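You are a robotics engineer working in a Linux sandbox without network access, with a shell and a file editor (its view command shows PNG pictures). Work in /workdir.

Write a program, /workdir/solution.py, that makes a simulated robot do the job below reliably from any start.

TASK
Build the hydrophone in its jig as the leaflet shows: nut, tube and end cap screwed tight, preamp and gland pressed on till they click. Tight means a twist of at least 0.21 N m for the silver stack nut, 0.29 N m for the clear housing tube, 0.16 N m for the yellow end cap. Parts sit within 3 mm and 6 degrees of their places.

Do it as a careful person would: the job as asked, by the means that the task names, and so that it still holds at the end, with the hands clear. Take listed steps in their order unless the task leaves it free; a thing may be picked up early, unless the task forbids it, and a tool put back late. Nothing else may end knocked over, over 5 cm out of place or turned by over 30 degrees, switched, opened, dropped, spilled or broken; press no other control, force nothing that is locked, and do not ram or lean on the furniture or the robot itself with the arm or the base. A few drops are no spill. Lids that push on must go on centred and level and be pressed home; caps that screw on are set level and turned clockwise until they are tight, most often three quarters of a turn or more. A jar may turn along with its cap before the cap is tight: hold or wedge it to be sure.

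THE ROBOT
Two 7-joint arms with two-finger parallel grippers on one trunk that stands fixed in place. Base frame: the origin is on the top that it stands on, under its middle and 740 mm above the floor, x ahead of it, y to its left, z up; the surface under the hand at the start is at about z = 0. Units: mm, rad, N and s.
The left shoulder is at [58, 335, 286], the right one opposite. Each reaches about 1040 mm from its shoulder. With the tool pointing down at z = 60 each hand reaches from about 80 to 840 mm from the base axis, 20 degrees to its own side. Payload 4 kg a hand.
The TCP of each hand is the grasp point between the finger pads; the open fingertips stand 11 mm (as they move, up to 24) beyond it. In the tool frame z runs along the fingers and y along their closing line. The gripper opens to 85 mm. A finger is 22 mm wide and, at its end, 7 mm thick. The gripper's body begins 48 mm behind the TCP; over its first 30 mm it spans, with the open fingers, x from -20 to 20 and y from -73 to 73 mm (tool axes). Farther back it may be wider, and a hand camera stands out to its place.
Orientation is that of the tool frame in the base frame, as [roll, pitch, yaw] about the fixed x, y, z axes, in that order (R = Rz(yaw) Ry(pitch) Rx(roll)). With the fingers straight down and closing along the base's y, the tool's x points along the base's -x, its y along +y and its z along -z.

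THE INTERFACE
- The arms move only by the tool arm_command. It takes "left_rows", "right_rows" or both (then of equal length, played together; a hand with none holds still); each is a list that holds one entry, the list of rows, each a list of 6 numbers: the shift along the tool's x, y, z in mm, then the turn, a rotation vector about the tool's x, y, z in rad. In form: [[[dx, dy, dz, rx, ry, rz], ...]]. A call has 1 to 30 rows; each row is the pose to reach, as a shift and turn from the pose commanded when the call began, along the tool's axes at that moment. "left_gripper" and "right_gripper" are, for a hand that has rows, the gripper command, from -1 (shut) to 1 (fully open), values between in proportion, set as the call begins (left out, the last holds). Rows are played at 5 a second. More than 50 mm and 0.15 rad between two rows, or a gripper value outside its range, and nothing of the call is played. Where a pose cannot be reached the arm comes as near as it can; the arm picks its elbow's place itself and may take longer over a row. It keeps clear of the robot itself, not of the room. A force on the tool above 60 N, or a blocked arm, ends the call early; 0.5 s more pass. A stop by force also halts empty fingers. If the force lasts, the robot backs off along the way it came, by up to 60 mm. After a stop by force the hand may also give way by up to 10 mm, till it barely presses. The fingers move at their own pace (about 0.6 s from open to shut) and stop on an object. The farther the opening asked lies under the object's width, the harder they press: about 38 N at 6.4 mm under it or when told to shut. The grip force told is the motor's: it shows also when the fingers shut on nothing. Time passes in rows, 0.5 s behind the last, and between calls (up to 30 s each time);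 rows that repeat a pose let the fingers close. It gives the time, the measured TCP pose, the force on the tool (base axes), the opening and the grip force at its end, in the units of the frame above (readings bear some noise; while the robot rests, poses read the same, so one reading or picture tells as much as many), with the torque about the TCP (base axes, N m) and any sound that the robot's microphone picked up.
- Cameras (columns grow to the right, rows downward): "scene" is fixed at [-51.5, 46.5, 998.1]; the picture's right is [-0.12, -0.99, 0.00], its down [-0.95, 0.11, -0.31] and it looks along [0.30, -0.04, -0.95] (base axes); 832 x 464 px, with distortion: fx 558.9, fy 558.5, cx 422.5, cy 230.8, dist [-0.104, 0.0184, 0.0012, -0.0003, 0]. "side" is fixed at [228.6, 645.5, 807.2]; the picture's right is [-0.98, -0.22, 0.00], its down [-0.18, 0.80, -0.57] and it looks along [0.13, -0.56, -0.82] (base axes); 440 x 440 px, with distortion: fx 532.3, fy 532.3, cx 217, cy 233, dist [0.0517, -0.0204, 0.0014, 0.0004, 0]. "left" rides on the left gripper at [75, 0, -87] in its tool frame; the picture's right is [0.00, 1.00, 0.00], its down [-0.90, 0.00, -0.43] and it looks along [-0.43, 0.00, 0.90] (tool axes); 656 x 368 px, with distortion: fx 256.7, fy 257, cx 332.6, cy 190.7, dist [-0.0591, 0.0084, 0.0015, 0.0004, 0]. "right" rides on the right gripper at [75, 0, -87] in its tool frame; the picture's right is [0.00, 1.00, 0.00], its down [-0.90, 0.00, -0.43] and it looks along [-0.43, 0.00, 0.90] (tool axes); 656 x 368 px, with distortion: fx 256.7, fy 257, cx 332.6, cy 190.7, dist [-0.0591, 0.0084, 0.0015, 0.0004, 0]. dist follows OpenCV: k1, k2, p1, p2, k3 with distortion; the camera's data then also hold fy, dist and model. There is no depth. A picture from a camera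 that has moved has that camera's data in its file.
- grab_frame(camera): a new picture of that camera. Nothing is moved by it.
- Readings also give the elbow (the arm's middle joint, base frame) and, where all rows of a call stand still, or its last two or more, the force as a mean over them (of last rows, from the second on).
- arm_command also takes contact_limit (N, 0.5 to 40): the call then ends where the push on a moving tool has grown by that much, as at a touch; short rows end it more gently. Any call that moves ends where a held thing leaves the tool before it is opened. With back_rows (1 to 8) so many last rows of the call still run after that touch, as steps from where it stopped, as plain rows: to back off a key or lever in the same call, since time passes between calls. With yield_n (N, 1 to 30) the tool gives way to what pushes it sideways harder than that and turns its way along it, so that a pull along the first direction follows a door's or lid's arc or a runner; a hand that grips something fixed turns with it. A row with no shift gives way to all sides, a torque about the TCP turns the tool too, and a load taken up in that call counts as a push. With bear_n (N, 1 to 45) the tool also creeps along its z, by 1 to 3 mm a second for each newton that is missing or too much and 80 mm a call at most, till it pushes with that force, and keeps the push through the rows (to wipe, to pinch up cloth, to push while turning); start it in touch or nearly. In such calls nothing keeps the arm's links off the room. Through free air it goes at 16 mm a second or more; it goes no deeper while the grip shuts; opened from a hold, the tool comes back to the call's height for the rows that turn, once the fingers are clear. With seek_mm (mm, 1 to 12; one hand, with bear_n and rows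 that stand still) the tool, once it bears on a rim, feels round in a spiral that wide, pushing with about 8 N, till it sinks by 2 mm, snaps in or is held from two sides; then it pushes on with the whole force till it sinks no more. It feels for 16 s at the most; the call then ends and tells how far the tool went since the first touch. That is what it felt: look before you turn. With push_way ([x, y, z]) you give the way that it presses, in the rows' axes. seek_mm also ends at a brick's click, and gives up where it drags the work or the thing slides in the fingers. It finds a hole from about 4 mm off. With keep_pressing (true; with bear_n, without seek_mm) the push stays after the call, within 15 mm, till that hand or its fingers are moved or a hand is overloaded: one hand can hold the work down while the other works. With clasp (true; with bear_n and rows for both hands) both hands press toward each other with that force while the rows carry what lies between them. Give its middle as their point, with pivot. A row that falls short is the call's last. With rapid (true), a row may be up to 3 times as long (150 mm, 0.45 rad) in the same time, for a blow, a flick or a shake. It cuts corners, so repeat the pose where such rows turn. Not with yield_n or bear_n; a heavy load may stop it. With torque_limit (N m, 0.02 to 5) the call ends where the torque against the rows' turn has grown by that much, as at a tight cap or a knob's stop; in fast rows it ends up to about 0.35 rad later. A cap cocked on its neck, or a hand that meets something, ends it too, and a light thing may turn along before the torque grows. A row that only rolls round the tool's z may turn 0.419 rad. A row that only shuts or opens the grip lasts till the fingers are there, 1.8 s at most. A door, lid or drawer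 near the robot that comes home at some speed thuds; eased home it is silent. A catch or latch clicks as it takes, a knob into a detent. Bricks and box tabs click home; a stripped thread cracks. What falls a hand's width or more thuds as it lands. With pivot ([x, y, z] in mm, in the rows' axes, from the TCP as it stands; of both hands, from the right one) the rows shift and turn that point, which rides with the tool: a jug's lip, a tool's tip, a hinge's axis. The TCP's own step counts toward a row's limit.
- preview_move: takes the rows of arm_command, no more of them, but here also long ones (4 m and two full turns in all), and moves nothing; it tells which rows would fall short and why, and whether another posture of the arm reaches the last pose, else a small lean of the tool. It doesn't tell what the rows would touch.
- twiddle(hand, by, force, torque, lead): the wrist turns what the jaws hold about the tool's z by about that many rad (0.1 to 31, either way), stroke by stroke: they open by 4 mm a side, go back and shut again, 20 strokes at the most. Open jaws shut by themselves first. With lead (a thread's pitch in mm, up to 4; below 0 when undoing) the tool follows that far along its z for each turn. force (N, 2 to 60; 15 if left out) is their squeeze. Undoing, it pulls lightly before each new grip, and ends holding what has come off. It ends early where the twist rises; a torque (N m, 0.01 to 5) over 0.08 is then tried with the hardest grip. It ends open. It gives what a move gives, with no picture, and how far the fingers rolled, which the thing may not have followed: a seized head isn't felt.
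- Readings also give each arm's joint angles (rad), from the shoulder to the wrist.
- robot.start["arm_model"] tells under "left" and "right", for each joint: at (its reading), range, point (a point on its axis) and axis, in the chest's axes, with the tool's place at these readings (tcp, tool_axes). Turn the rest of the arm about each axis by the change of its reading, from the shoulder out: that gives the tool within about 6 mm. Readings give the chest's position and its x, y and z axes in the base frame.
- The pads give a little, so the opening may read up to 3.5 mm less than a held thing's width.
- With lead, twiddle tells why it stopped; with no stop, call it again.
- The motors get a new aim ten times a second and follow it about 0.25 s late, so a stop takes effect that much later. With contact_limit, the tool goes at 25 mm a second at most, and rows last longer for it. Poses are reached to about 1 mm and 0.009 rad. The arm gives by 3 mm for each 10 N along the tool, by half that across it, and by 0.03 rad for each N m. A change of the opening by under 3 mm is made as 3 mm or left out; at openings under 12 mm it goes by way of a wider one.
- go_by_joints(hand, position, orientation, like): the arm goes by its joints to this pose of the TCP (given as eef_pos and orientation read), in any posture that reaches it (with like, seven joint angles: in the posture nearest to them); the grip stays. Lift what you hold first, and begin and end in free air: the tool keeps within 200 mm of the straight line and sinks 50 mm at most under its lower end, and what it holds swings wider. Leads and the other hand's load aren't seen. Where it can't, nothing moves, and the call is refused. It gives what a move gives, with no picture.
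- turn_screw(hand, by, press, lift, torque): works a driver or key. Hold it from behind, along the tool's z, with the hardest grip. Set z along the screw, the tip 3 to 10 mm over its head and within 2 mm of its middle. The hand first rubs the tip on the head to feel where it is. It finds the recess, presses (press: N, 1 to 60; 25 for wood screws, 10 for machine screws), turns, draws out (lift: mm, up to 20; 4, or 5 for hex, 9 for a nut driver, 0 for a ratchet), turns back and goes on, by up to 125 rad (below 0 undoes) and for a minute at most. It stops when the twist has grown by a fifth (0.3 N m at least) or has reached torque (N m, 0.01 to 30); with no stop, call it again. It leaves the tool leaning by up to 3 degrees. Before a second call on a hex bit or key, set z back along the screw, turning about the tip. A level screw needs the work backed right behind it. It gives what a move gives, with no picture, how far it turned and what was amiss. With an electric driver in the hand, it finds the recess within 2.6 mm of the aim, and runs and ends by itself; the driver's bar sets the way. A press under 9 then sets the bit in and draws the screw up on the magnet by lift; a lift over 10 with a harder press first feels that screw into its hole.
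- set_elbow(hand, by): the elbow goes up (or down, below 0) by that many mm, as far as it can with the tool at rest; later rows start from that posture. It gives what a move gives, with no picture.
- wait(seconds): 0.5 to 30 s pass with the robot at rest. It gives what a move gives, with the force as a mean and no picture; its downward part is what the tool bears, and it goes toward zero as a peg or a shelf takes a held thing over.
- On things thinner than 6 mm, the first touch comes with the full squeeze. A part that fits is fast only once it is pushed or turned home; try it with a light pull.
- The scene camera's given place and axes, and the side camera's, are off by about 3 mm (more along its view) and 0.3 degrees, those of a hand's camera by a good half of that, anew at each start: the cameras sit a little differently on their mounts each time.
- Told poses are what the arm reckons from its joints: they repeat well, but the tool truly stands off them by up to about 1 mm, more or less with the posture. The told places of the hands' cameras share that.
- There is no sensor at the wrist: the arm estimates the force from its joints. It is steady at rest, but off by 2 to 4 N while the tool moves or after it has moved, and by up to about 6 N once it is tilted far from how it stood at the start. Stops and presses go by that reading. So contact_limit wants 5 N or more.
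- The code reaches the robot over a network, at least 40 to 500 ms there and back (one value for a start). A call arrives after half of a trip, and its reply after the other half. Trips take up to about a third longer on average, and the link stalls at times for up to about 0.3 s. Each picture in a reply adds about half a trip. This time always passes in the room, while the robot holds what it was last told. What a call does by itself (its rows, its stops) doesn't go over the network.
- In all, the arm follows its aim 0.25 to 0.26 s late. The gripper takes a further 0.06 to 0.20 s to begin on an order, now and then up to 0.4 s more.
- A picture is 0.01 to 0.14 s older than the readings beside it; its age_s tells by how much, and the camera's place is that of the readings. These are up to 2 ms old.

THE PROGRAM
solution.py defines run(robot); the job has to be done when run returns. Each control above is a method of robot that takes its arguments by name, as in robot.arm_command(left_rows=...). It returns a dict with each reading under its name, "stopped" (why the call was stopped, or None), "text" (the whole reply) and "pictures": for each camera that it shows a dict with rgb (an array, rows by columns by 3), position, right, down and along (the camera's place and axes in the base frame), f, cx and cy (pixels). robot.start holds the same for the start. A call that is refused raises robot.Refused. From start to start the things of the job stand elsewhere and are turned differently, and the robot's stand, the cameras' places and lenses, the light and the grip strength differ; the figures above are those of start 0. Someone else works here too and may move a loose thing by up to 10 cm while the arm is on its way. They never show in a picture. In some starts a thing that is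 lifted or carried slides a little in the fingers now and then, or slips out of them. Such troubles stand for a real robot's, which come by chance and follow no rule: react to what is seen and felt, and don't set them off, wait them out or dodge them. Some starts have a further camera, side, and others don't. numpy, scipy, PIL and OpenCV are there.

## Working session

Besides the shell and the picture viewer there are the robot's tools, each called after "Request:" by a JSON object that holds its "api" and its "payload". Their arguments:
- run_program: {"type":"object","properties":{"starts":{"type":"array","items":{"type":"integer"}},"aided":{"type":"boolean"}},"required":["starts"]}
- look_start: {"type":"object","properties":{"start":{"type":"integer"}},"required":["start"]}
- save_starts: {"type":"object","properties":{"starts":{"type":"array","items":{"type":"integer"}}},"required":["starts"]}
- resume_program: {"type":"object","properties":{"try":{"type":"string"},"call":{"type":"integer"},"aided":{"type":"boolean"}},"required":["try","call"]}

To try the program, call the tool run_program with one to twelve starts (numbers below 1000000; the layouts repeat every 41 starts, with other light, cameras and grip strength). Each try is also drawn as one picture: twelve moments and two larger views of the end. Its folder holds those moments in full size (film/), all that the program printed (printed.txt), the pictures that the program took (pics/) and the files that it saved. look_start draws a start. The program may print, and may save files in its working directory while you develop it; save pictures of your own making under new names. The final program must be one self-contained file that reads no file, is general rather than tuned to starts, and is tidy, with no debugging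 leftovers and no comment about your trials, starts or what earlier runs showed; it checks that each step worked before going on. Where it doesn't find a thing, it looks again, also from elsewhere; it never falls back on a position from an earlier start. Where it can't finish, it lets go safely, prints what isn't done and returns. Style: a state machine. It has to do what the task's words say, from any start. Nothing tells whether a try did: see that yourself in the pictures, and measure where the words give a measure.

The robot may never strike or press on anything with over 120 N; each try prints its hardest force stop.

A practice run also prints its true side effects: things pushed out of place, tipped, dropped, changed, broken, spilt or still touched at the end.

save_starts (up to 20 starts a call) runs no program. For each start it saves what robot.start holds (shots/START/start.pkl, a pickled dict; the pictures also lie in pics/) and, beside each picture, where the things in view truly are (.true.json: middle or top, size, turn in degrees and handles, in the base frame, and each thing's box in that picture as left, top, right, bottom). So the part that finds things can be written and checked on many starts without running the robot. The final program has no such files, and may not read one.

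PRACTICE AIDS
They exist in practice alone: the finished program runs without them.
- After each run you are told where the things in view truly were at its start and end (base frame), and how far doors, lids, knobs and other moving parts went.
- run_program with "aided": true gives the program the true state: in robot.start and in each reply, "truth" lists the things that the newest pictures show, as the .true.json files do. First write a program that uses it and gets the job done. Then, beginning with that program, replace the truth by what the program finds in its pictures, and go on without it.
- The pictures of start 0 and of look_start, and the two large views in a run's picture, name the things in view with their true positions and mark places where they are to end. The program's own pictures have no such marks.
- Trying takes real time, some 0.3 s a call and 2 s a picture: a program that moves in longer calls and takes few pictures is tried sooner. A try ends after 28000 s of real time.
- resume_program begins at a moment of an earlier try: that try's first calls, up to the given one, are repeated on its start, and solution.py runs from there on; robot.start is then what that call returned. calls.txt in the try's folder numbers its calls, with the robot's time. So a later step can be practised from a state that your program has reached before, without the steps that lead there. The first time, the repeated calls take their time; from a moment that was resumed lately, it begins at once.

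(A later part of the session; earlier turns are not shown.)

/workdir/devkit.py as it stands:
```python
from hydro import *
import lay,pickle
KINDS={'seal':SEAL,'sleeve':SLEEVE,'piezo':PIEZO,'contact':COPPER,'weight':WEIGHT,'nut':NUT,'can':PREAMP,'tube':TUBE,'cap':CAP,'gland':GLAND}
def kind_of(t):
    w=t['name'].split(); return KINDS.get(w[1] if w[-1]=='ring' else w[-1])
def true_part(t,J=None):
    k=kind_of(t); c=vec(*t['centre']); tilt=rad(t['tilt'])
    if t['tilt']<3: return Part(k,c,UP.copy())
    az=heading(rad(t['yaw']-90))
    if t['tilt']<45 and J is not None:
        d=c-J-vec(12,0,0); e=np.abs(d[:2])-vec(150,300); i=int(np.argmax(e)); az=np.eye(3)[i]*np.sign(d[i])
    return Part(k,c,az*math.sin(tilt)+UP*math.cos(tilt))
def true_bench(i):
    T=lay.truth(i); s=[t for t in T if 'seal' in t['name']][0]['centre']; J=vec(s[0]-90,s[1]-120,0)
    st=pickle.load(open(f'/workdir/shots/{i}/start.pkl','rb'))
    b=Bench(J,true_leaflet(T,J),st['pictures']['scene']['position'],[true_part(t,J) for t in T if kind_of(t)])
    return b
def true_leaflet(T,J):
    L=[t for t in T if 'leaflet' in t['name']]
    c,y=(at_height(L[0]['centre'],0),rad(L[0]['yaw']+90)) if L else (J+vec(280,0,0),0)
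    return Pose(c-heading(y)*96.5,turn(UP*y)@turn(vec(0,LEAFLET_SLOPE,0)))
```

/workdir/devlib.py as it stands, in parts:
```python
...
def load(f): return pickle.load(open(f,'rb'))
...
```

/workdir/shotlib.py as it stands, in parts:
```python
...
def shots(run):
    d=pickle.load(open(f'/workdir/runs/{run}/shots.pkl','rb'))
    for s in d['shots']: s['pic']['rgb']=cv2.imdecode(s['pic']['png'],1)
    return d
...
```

View /workdir/v/a.png

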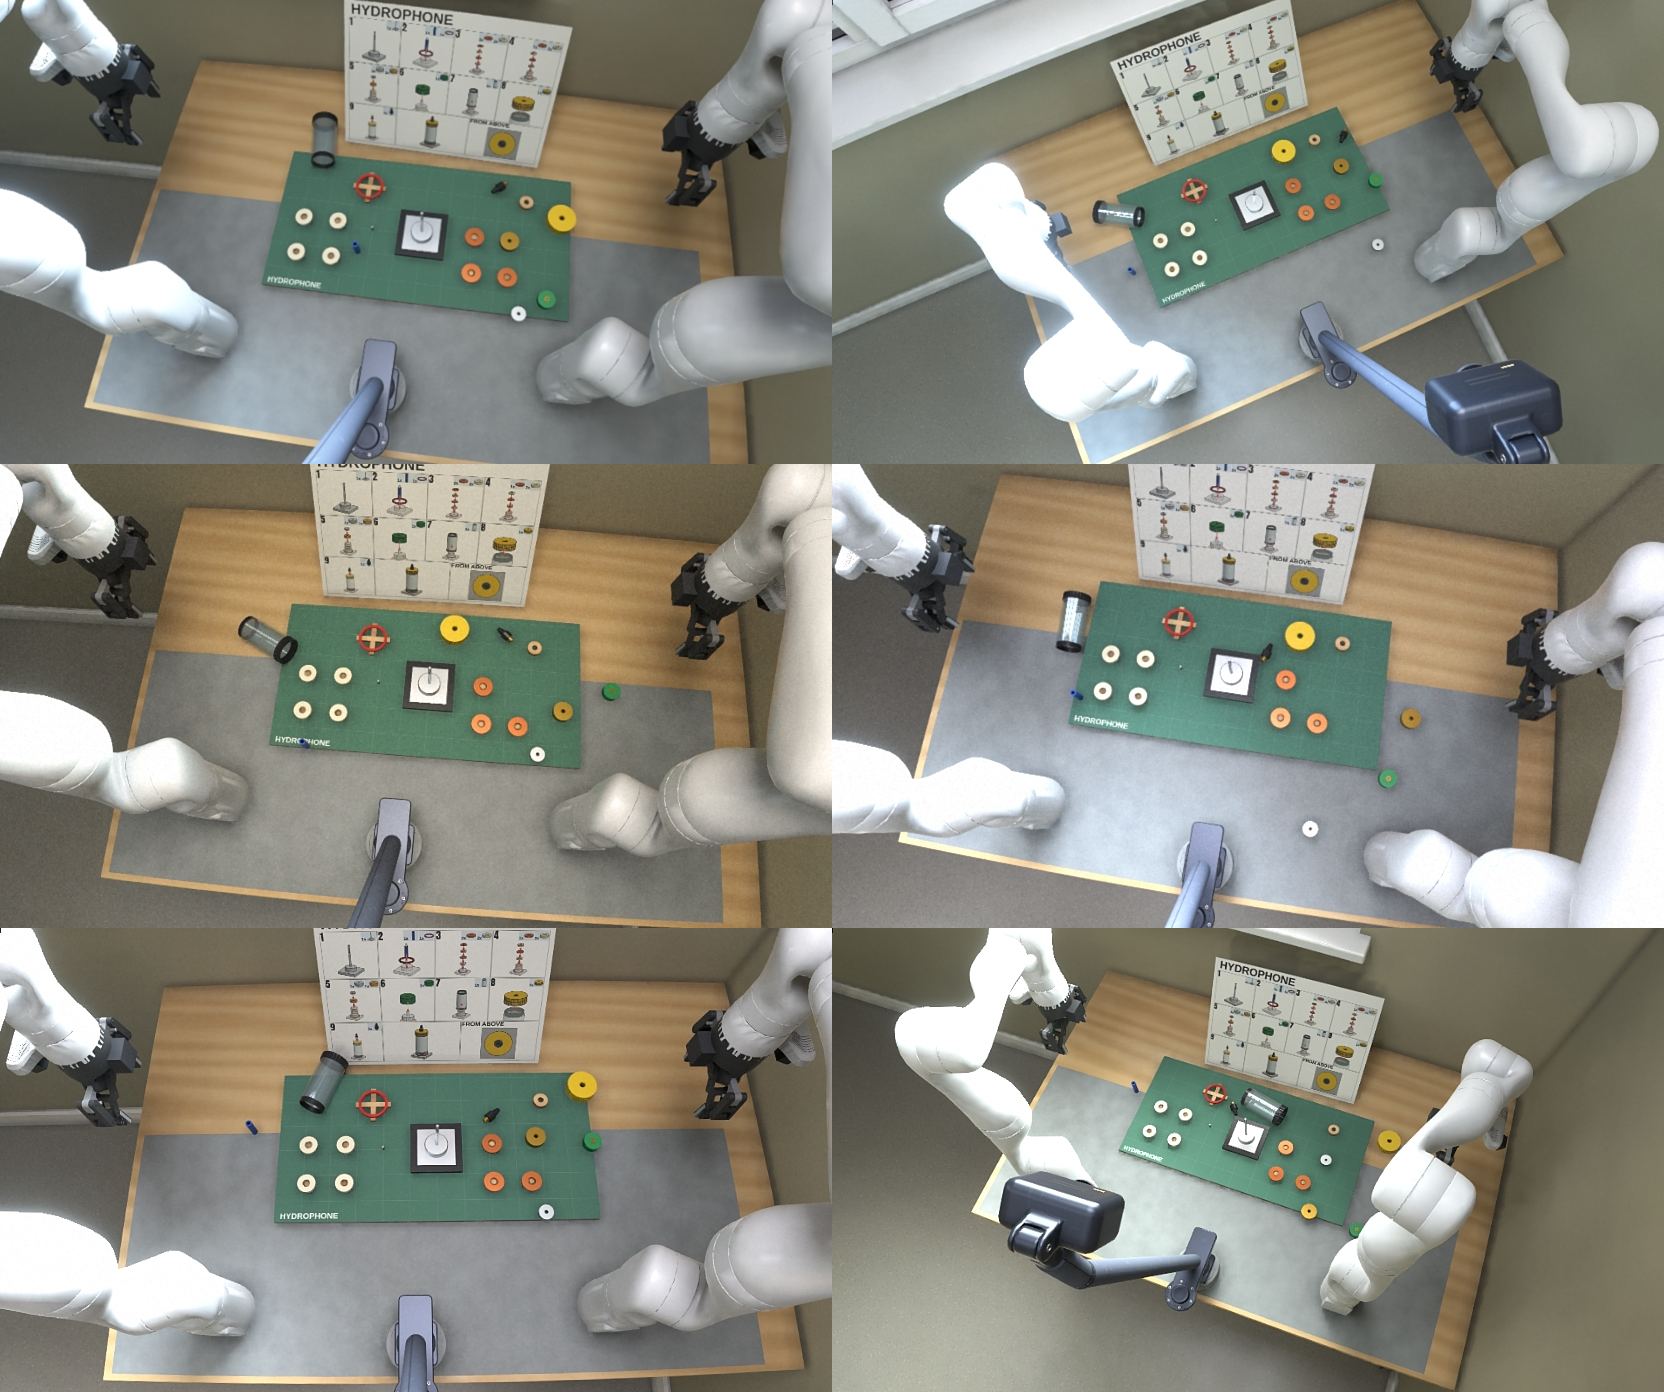

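```bash
cd /workdir && export OMP_NUM_THREADS=1 && python - <<'E'
from vis import *
for run in RUNS:
    d=shots(run); p=d['shots'][0]['pic']; print(run,np.round(p['position']),p['rgb'].shape,round(p['f']),np.round(p['along'],2),d['J'].round(), d['shots'][0]['rd']['chest position'])
for i in range(20):
    st=pickle.load(open(f'/workdir/shots/{i}/start.pkl','rb')); print(i,{c:np.round(p['position']).tolist() for c,p in st['pictures'].items() if c in('scene','side')})
E
```

```text
024_start0 [-52.  46. 998.] (464, 832, 3) 559 [ 0.3  -0.04 -0.95] [305.  60.   0.] [0.2, -0.0, 285.7]
024_start7 [  -3.   69. 1039.] (464, 832, 3) 499 [ 0.27 -0.05 -0.96] [305.  60.   0.] [-0.1, -0.2, 285.7]
024_start13 [123. -76. 994.] (464, 832, 3) 472 [ 0.18 -0.06 -0.98] [ 355. -140.    0.] [0.0, -0.1, 285.8]
024_start17 [  58. -239. 1035.] (464, 832, 3) 514 [ 0.24  0.19 -0.95] [305. -40.   0.] [-0.1, 0.1, 285.7]
025_start42 [-48. -82. 946.] (464, 832, 3) 498 [ 0.36  0.04 -0.93] [305. -40.   0.] [0.0, -0.0, 285.7]
025_start43 [ -19.  170. 1336.] (464, 832, 3) 573 [ 0.23 -0.1  -0.97] [355.  10.   0.] [-0.0, -0.0, 285.9]
025_start44 [ -13.  -54. 1040.] (464, 832, 3) 545 [ 0.28  0.02 -0.96] [305. -40.   0.] [0.1, 0.1, 285.8]
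025_start45 [ 105.  -76. 1029.] (464, 832, 3) 542 [ 0.21  0.03 -0.98] [355.  10.   0.] [0.2, 0.1, 285.7]
025_start46 [ -19.  -12. 1027.] (464, 832, 3) 573 [ 0.33 -0.   -0.94] [355. -40.   0.] [0.0, -0.1, 285.8]
025_start47 [-202. -224. 1352.] (464, 832, 3) 573 [ 0.36  0.13 -0.93] [355.  10.   0.] [0.0, 0.0, 285.8]
025_start49 [ -61. -184. 1004.] (464, 832, 3) 562 [ 0.33  0.08 -0.94] [305. -90.   0.] [0.1, 0.1, 285.8]
025_start50 [  40.   50. 1037.] (464, 832, 3) 532 [ 0.21 -0.03 -0.98] [305.  10.   0.] [-0.0, 0.1, 285.7]
025_start51 [-105.   -9.  800.] (464, 832, 3) 426 [ 0.36 -0.06 -0.93] [355. -40.   0.] [0.1, -0.1, 285.7]
025_start52 [ 181.   87. 1018.] (464, 832, 3) 440 [ 0.05 -0.07 -1.  ] [305.  60.   0.] [0.0, 0.2, 285.8]
025_start53 [ 36. 184. 990.] (464, 832, 3) 462 [ 0.2  -0.37 -0.91] [305. -90.   0.] [0.0, 0.0, 285.8]
025_start54 [271.  13. 994.] (464, 832, 3) 512 [ 0.   -0.17 -0.99] [ 355. -140.    0.] [-0.0, 0.2, 285.8]
0 {'scene': [-52.0, 46.0, 998.0], 'side': [229.0, 646.0, 807.0]}
1 {'scene': [-66.0, 10.0, 949.0], 'side': [312.0, -518.0, 868.0]}
2 {'scene': [-27.0, 73.0, 972.0], 'side': [204.0, 687.0, 724.0]}
3 {'scene': [-42.0, -5.0, 1028.0], 'side': [278.0, 919.0, 978.0]}
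4 {'scene': [-5.0, 122.0, 993.0], 'side': [-234.0, -504.0, 1162.0]}
5 {'scene': [-9.0, -168.0, 1017.0], 'side': [296.0, 700.0, 713.0]}
6 {'scene': [-93.0, 70.0, 1034.0], 'side': [300.0, 651.0, 822.0]}
7 {'scene': [-3.0, 69.0, 1039.0], 'side': [433.0, 735.0, 690.0]}
8 {'scene': [112.0, -127.0, 1054.0], 'side': [-320.0, 490.0, 1115.0]}
9 {'scene': [50.0, -55.0, 1040.0], 'side': [-107.0, 671.0, 1150.0]}
10 {'scene': [-9.0, 45.0, 1002.0], 'side': [312.0, 670.0, 689.0]}
11 {'scene': [41.0, -84.0, 994.0], 'side': [282.0, 579.0, 789.0]}
12 {'scene': [31.0, -249.0, 1028.0], 'side': [-301.0, 446.0, 1149.0]}
13 {'scene': [123.0, -76.0, 994.0], 'side': [-215.0, 324.0, 611.0]}
14 {'scene': [-6.0, 69.0, 988.0], 'side': [288.0, 730.0, 605.0]}
15 {'scene': [129.0, 124.0, 1002.0], 'side': [608.0, 596.0, 646.0]}
16 {'scene': [86.0, -64.0, 1013.0], 'side': [206.0, 701.0, 638.0]}
17 {'scene': [58.0, -239.0, 1035.0], 'side': [190.0, 686.0, 631.0]}
18 {'scene': [49.0, 135.0, 984.0], 'side': [209.0, 700.0, 628.0]}
19 {'scene': [-58.0, 138.0, 1013.0], 'side': [220.0, 761.0, 748.0]}
```

```bash
cd /workdir
sed -n 1,60p runs/021_start1/solution.py; cat runs/021_start1/printed.txt | head -40; head -12 runs/025_start42/calls.txt | cut -c1-200
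```

```text
import sys; sys.path.insert(0,'/workdir')
from exp import *
def run(robot):
    x=X(robot); J=vec(305,-40,0); x.setup(J); x.obs.append(Cylinder(J,J+UP*160,30))
    h='right'; a=x.arm[h]
    g=vec(*x.T()['gland'][0]['centre'])
    R=tool_axes(rad(-90))
    a.run([a.aim.moved(UP*150)])
    x.go(h,at_height(g,80)-R[:,0]*75,R); x.snap(h,'gland_top'); x.say(h)
    c=vec(*x.T()['cap'][0]['centre'])
    x.go(h,at_height(c,90)-R[:,0]*75,R); x.snap(h,'cap_top')
    c=vec(*x.T()['cap'][0]['centre'])
    x.go(h,at_height(c,70),R,opening=76); a.feel(Pose(at_height(c,33),R),8); a.grip(0); x.say(h,'grip')
    a.run([a.aim.moved(UP*170)],25); x.obs.pop(); x.go(h,J+UP*(185),R); x.snap(h,'cap_held')
    print(a.feel(Pose(J+UP*(165),R),8),a.feel(Pose(J+UP*(135),R),2)); x.say(h,'on tube'); print(x.tr('cap'))
    a.press(6,1.6); x.say(h,'bear'); print(x.tr('cap'))
    for i in range(6):
        q=a.call('twiddle',hand=h,by=4,lead=1.5,torque=0.24,force=15); x.say(h); print(x.tr('cap'),x.tr('tube'))
        if q['stopped']: break
    a.aim=a.pose
    a.run([a.aim.moved(UP*60)],20)
    x.go(h,at_height(J,200)-R[:,0]*75,R); x.snap(h,'cap_on')
 r t=244.6 p=[366.8, -197.9, 80.1] F=[-0.3, 0.3, 1.0] Mz=-0.02 w=85.3 gf=0.0   el [258.9, -324.0, 657.1] q7 0.747
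grip r t=253.7 p=[369.7, -316.7, 33.4] F=[-0.3, 0.1, 0.8] Mz=0.12 w=57.6 gf=44.8   el [284.1, -383.1, 638.0] q7 0.979
False True
on tube r t=263.1 p=[304.9, -39.5, 154.9] F=[1.7, -0.1, 0.6] Mz=0.04 w=57.6 gf=44.5 stopped in row 7 (right hand): the force on the tool changed by as muc  el [238.0, -274.2, 662.9] q7 0.298
[([305.0, -40.0, 141.0], 98.0, 0)]
bear r t=265.8 p=[305.1, -39.4, 154.9] F=[0.8, -1.0, 5.3] Mz=0.01 w=57.6 gf=44.4   el [238.0, -274.2, 662.9] q7 0.302
[([305.0, -40.0, 141.0], 98.0, 0)]
 r t=276.4 p=[303.9, -41.0, 151.8] F=[-0.7, 0.0, 1.1] Mz=0.04 w=71.6 gf=0.0  ['fingers rolled: 3.997', 'strokes: 2'] el [120.0, -182.3, 675.0] q7 -3.056
[([305.0, -40.0, 140.0], -131.0, 0)] [([305.0, -40.0, 80.0], -15.0, 0)]
 r t=307.8 p=[305.9, -40.8, 151.2] F=[-0.4, -0.1, 1.0] Mz=-0.03 w=71.3 gf=0.0  ['fingers rolled: 3.997', 'strokes: 3'] el [110.9, -167.8, 671.0] q7 -0.693
[([305.0, -40.0, 139.0], 0.0, 0)] [([305.0, -40.0, 80.0], -16.0, 0)]
 r t=329.3 p=[305.7, -40.3, 150.3] F=[-0.1, -0.2, 0.4] Mz=0.01 w=71.6 gf=0.1  ['fingers rolled: 3.997', 'strokes: 3'] el [103.1, -156.9, 667.0] q7 -1.484
[([305.0, -40.0, 138.0], 132.0, 0)] [([305.0, -40.0, 80.0], -16.0, 0)]
 r t=351.1 p=[304.9, -42.2, 149.9] F=[-0.3, -0.5, 0.7] Mz=-0.01 w=71.6 gf=0.0  ['fingers rolled: 3.997', 'strokes: 3'] el [91.0, -140.9, 660.8] q7 -2.227
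[([305.0, -40.0, 137.0], -97.0, 0)] [([305.0, -40.0, 80.0], -16.0, 0)]
 r t=378.2 p=[305.3, -39.9, 150.5] F=[-1.1, 0.4, 1.2] Mz=-0.11 w=71.6 gf=0.0 the twist at the wrist rose to the torque asked for ['fingers rolled: 2.513', 'strokes: 3', 'stopped: the twist at the wrist rose to the torque asked for'] el [134.0, -185.1, 673.9] q7 -1.134
[([305.0, -40.0, 136.0], 101.0, 0)] [([305.0, -40.0, 80.0], -15.0, 0)]
1 11.8 s go_by_joints
2 23.4 s go_by_joints
3 23.5 s grab_frame
4 23.7 s grab_frame
5 23.9 s grab_frame
6 24.1 s preview_move
7 28.3 s arm_command
8 29.1 s arm_command
9 29.2 s grab_frame
10 29.4 s preview_move
11 30.4 s arm_command
12 30.5 s grab_frame
```

```bash
cd /workdir && cat runs/022_start1/printed.txt | head -30; cat runs/011_start18/printed.txt | cut -c1-420 | head -30; cat runs/010_start18/printed.txt | cut -c1-420 | head -20
```

```text
{'name': 'black cable gland', 'centre': [367.0, -123.0, 19.0], 'size': [19.0, 19.0, 39.0], 'yaw': -137.0, 'tilt': 90, 'foot_top_z': [8.0, 29.0]}
grip r t=395.8 p=[365.5, -121.0, 33.4] F=[-0.1, 0.8, -0.6] Mz=-0.03 w=18.4 gf=44.4   el [232.0, -152.0, 626.0] q7 -0.983
[([367.0, -123.0, 19.0], -137.0, 90)]
[21.69873875  0.0923583  16.53672742]
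[([367.0, -123.0, 190.0], -137.0, 90)]
90 0.14 [ 305. -366.  182.] 3.57
100 0.46 [ 362. -361.  182.] 3.34
110 0.42 [ 417. -346.  182.] 3.16
120 0.34 [ 468. -322.  182.] 3.02
130 0.25 [ 515. -290.  182.] 2.91
140 0.15 [ 555. -250.  182.] 2.82
150 0.04 [ 587. -203.  182.] 2.75
310 0.04 [ 95. 210. 182.] 3.53
320 0.12 [ 55. 170. 182.] 3.46
330 0.05 [ 23. 123. 182.] 3.38
 r t=403.6 p=[307.5, -55.6, 220.9] F=[-2.5, 1.3, 2.5] Mz=-0.28 w=18.4 gf=45.0   el [404.1, -314.1, 528.1] q7 0.168
[([304.0, -41.0, 179.0], -94.0, 0)]
True
down r t=409.6 p=[308.1, -55.3, 166.1] F=[-2.7, 0.5, 3.5] Mz=-0.29 w=18.4 gf=45.0 stopped in row 11 (right hand): the force on the tool changed by as mu  el [438.9, -317.1, 467.9] q7 0.276
[([305.0, -40.0, 163.0], -93.0, 0)]
press6 r t=412.7 p=[308.0, -55.6, 166.2] F=[-2.6, 2.3, 6.4] Mz=-0.3 w=18.4 gf=45.0   el [440.0, -317.2, 466.1] q7 0.279
[([305.0, -41.0, 163.0], -93.0, 0)]
press12 r t=415.9 p=[308.0, -55.3, 160.4] F=[-1.2, 3.4, 11.0] Mz=-0.2 w=18.4 gf=45.0   el [443.2, -318.1, 459.1] q7 0.291
[([305.0, -40.0, 158.0], -93.0, 0)]
press18 r t=419.1 p=[308.1, -55.2, 159.6] F=[-0.8, 2.3, 19.9] Mz=-0.33 w=18.4 gf=44.9  ['heard: snap'] el [444.9, -319.0, 456.0] q7 0.295
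[([305.0, -40.0, 157.0], -93.0, 1)]
Traceback (most recent call last):
r t=342.0 p=[354.4, 8.1, 119.9] F=[-0.4, 2.2, 3.1] Mz=-0.02 w=26.8 gf=18.0  ['stops so far: 1'] -1.749 [65.9, -6.0, 555.0] [([355.0, 10.0, 107.0], 126.0, 0)]
r t=356.1 p=[355.0, 10.0, 120.4] F=[0.9, 3.2, 2.6] Mz=0.04 w=26.8 gf=16.3  ['stops so far: 1'] -1.73 [63.1, 3.0, 542.9] [([355.0, 9.0, 106.0], -175.0, 0)]
r t=370.0 p=[354.7, 9.8, 120.2] F=[-0.6, 1.2, 2.1] Mz=-0.02 w=27.6 gf=16.8  ['stops so far: 1'] -1.756 [65.1, -2.1, 550.1] [([355.0, 10.0, 105.0], -120.0, 0)]
r t=383.9 p=[354.7, 9.9, 120.0] F=[1.6, 0.6, 4.2] Mz=-0.12 w=28.0 gf=18.2  ['stops so far: 1'] -1.688 [53.9, 21.0, 519.0] [([355.0, 10.0, 104.0], -70.0, 0)]
r t=398.2 p=[354.4, 9.4, 120.1] F=[2.2, -2.3, 1.8] Mz=-0.12 w=27.2 gf=17.5  ['stops so far: 1'] -1.733 [59.8, 5.9, 540.0] [([354.0, 10.0, 104.0], -22.0, 0)]
r t=431.2 p=[355.1, 9.1, 118.6] F=[-1.6, 0.8, 2.6] Mz=0.03 w=41.2 gf=0.1  ['stops so far: 1', 'fingers rolled: 7.994', 'strokes: 3'] [3.139, 0.002, -1.194] -1.909 [([355.0, 10.0, 102.0], -119.0, 0)]
r t=472.8 p=[355.1, 9.5, 118.3] F=[0.9, -0.4, 2.9] Mz=-0.08 w=41.2 gf=0.0 the twist at the wrist rose to the torque asked for ['stops so far: 1', 'fingers rolled: 6.283', 'strokes: 5', 'stopped: the twist at the wrist rose to the torque asked for'] [-3.141, 0.002, -0.574] -1.288 [([355.0, 10.0, 101.0], -138.0, 0)]
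8, 2.86]
right_moment: [0.04, -0.09, -0.08]
right_width: 41.2
right_grip_force: 0.0
right_joint angles: [0.993, 0.555, 0.208, 1.78, -0.152, 0.822, -1.288]
right_elbow: [185.9, -146.1, 643.0]
chest position: [-0.0, -0.0, 285.8]
chest axes: [[1.0, 0.0, 0.0], [0.0, 1.0, 0.0], [0.0, 0.0, 1.0]]
stops so far: 1
fingers rolled: 6.283
strokes: 5
stopped: the twist at the wrist rose to the torque asked for
0.45 r t=493.5 p=[355.2, 10.0, 118.1] F=[-0.6, 1.0, 3.0] Mz=-0.25 w=40.4 gf=0.0  ['stops so far: 1', 'fingers rolled: 2.007', 'strokes: 3'] [([355.0, 10.0, 101.0], 171.0, 0)]
0.6 r t=510.6 p=[355.3, 10.0, 118.3] F=[-0.3, -1.2, 2.1] Mz=-0.08 w=41.6 gf=0.0  ['stops so far: 1', 'fingers rolled: 2.007', 'strokes: 2'] [([355.0, 10.0, 101.0], 167.0, 0)]
0.9 r t=533.2 p=[355.2, 10.1, 118.6] F=[-0.3, 0.5, 2.2] Mz=-0.11 w=41.2 gf=0.0  ['stops so far: 1', 'fingers rolled: 2.007', 'strokes: 2'] [([355.0, 10.0, 101.0], 164.0, 0)]
[0.531, 0.606, -0.478, 1.765, 0.353, 0.859, 2.52] [268.1, -214.9, 633.0]
r t=341.4 p=[356.6, 10.2, 119.9] F=[1.5, 1.4, 1.7] Mz=0.07 w=26.8 gf=17.8 stopped in row 12 (right hand): the torque grew by the amount asked; t ['stops so far: 1'] -0.117 [161.8, -123.1, 638.1] [([355.0, 10.0, 107.0], -110.0, 0)]
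r t=378.1 p=[354.9, 9.5, 118.8] F=[-0.3, 0.2, 3.2] Mz=-0.04 w=40.8 gf=0.0  ['stops so far: 1', 'fingers rolled: 7.994', 'strokes: 4'] [-3.138, 0.009, -1.274] -1.737 [([355.0, 10.0, 106.0], 152.0, 0)]
0.45 r t=393.9 p=[354.9, 9.6, 118.6] F=[-0.4, 1.8, 2.9] Mz=-0.01 w=40.8 gf=0.0  ['stops so far: 1', 'fingers rolled: 2.007', 'strokes: 3'] [([355.0, 10.0, 106.0], 37.0, 0)]
0.6 r t=416.4 p=[354.9, 9.7, 119.6] F=[-1.3, -0.9, 3.0] Mz=-0.03 w=40.8 gf=0.1  ['stops so far: 1', 'fingers rolled: 2.007', 'strokes: 3'] [([355.0, 10.0, 105.0], -77.0, 0)]
0.9 r t=438.9 p=[355.0, 10.2, 120.1] F=[-1.0, 0.4, 1.7] Mz=-0.16 w=40.8 gf=0.1  ['stops so far: 1', 'fingers rolled: 2.007', 'strokes: 3'] [([355.0, 10.0, 105.0], 169.0, 0)]
```

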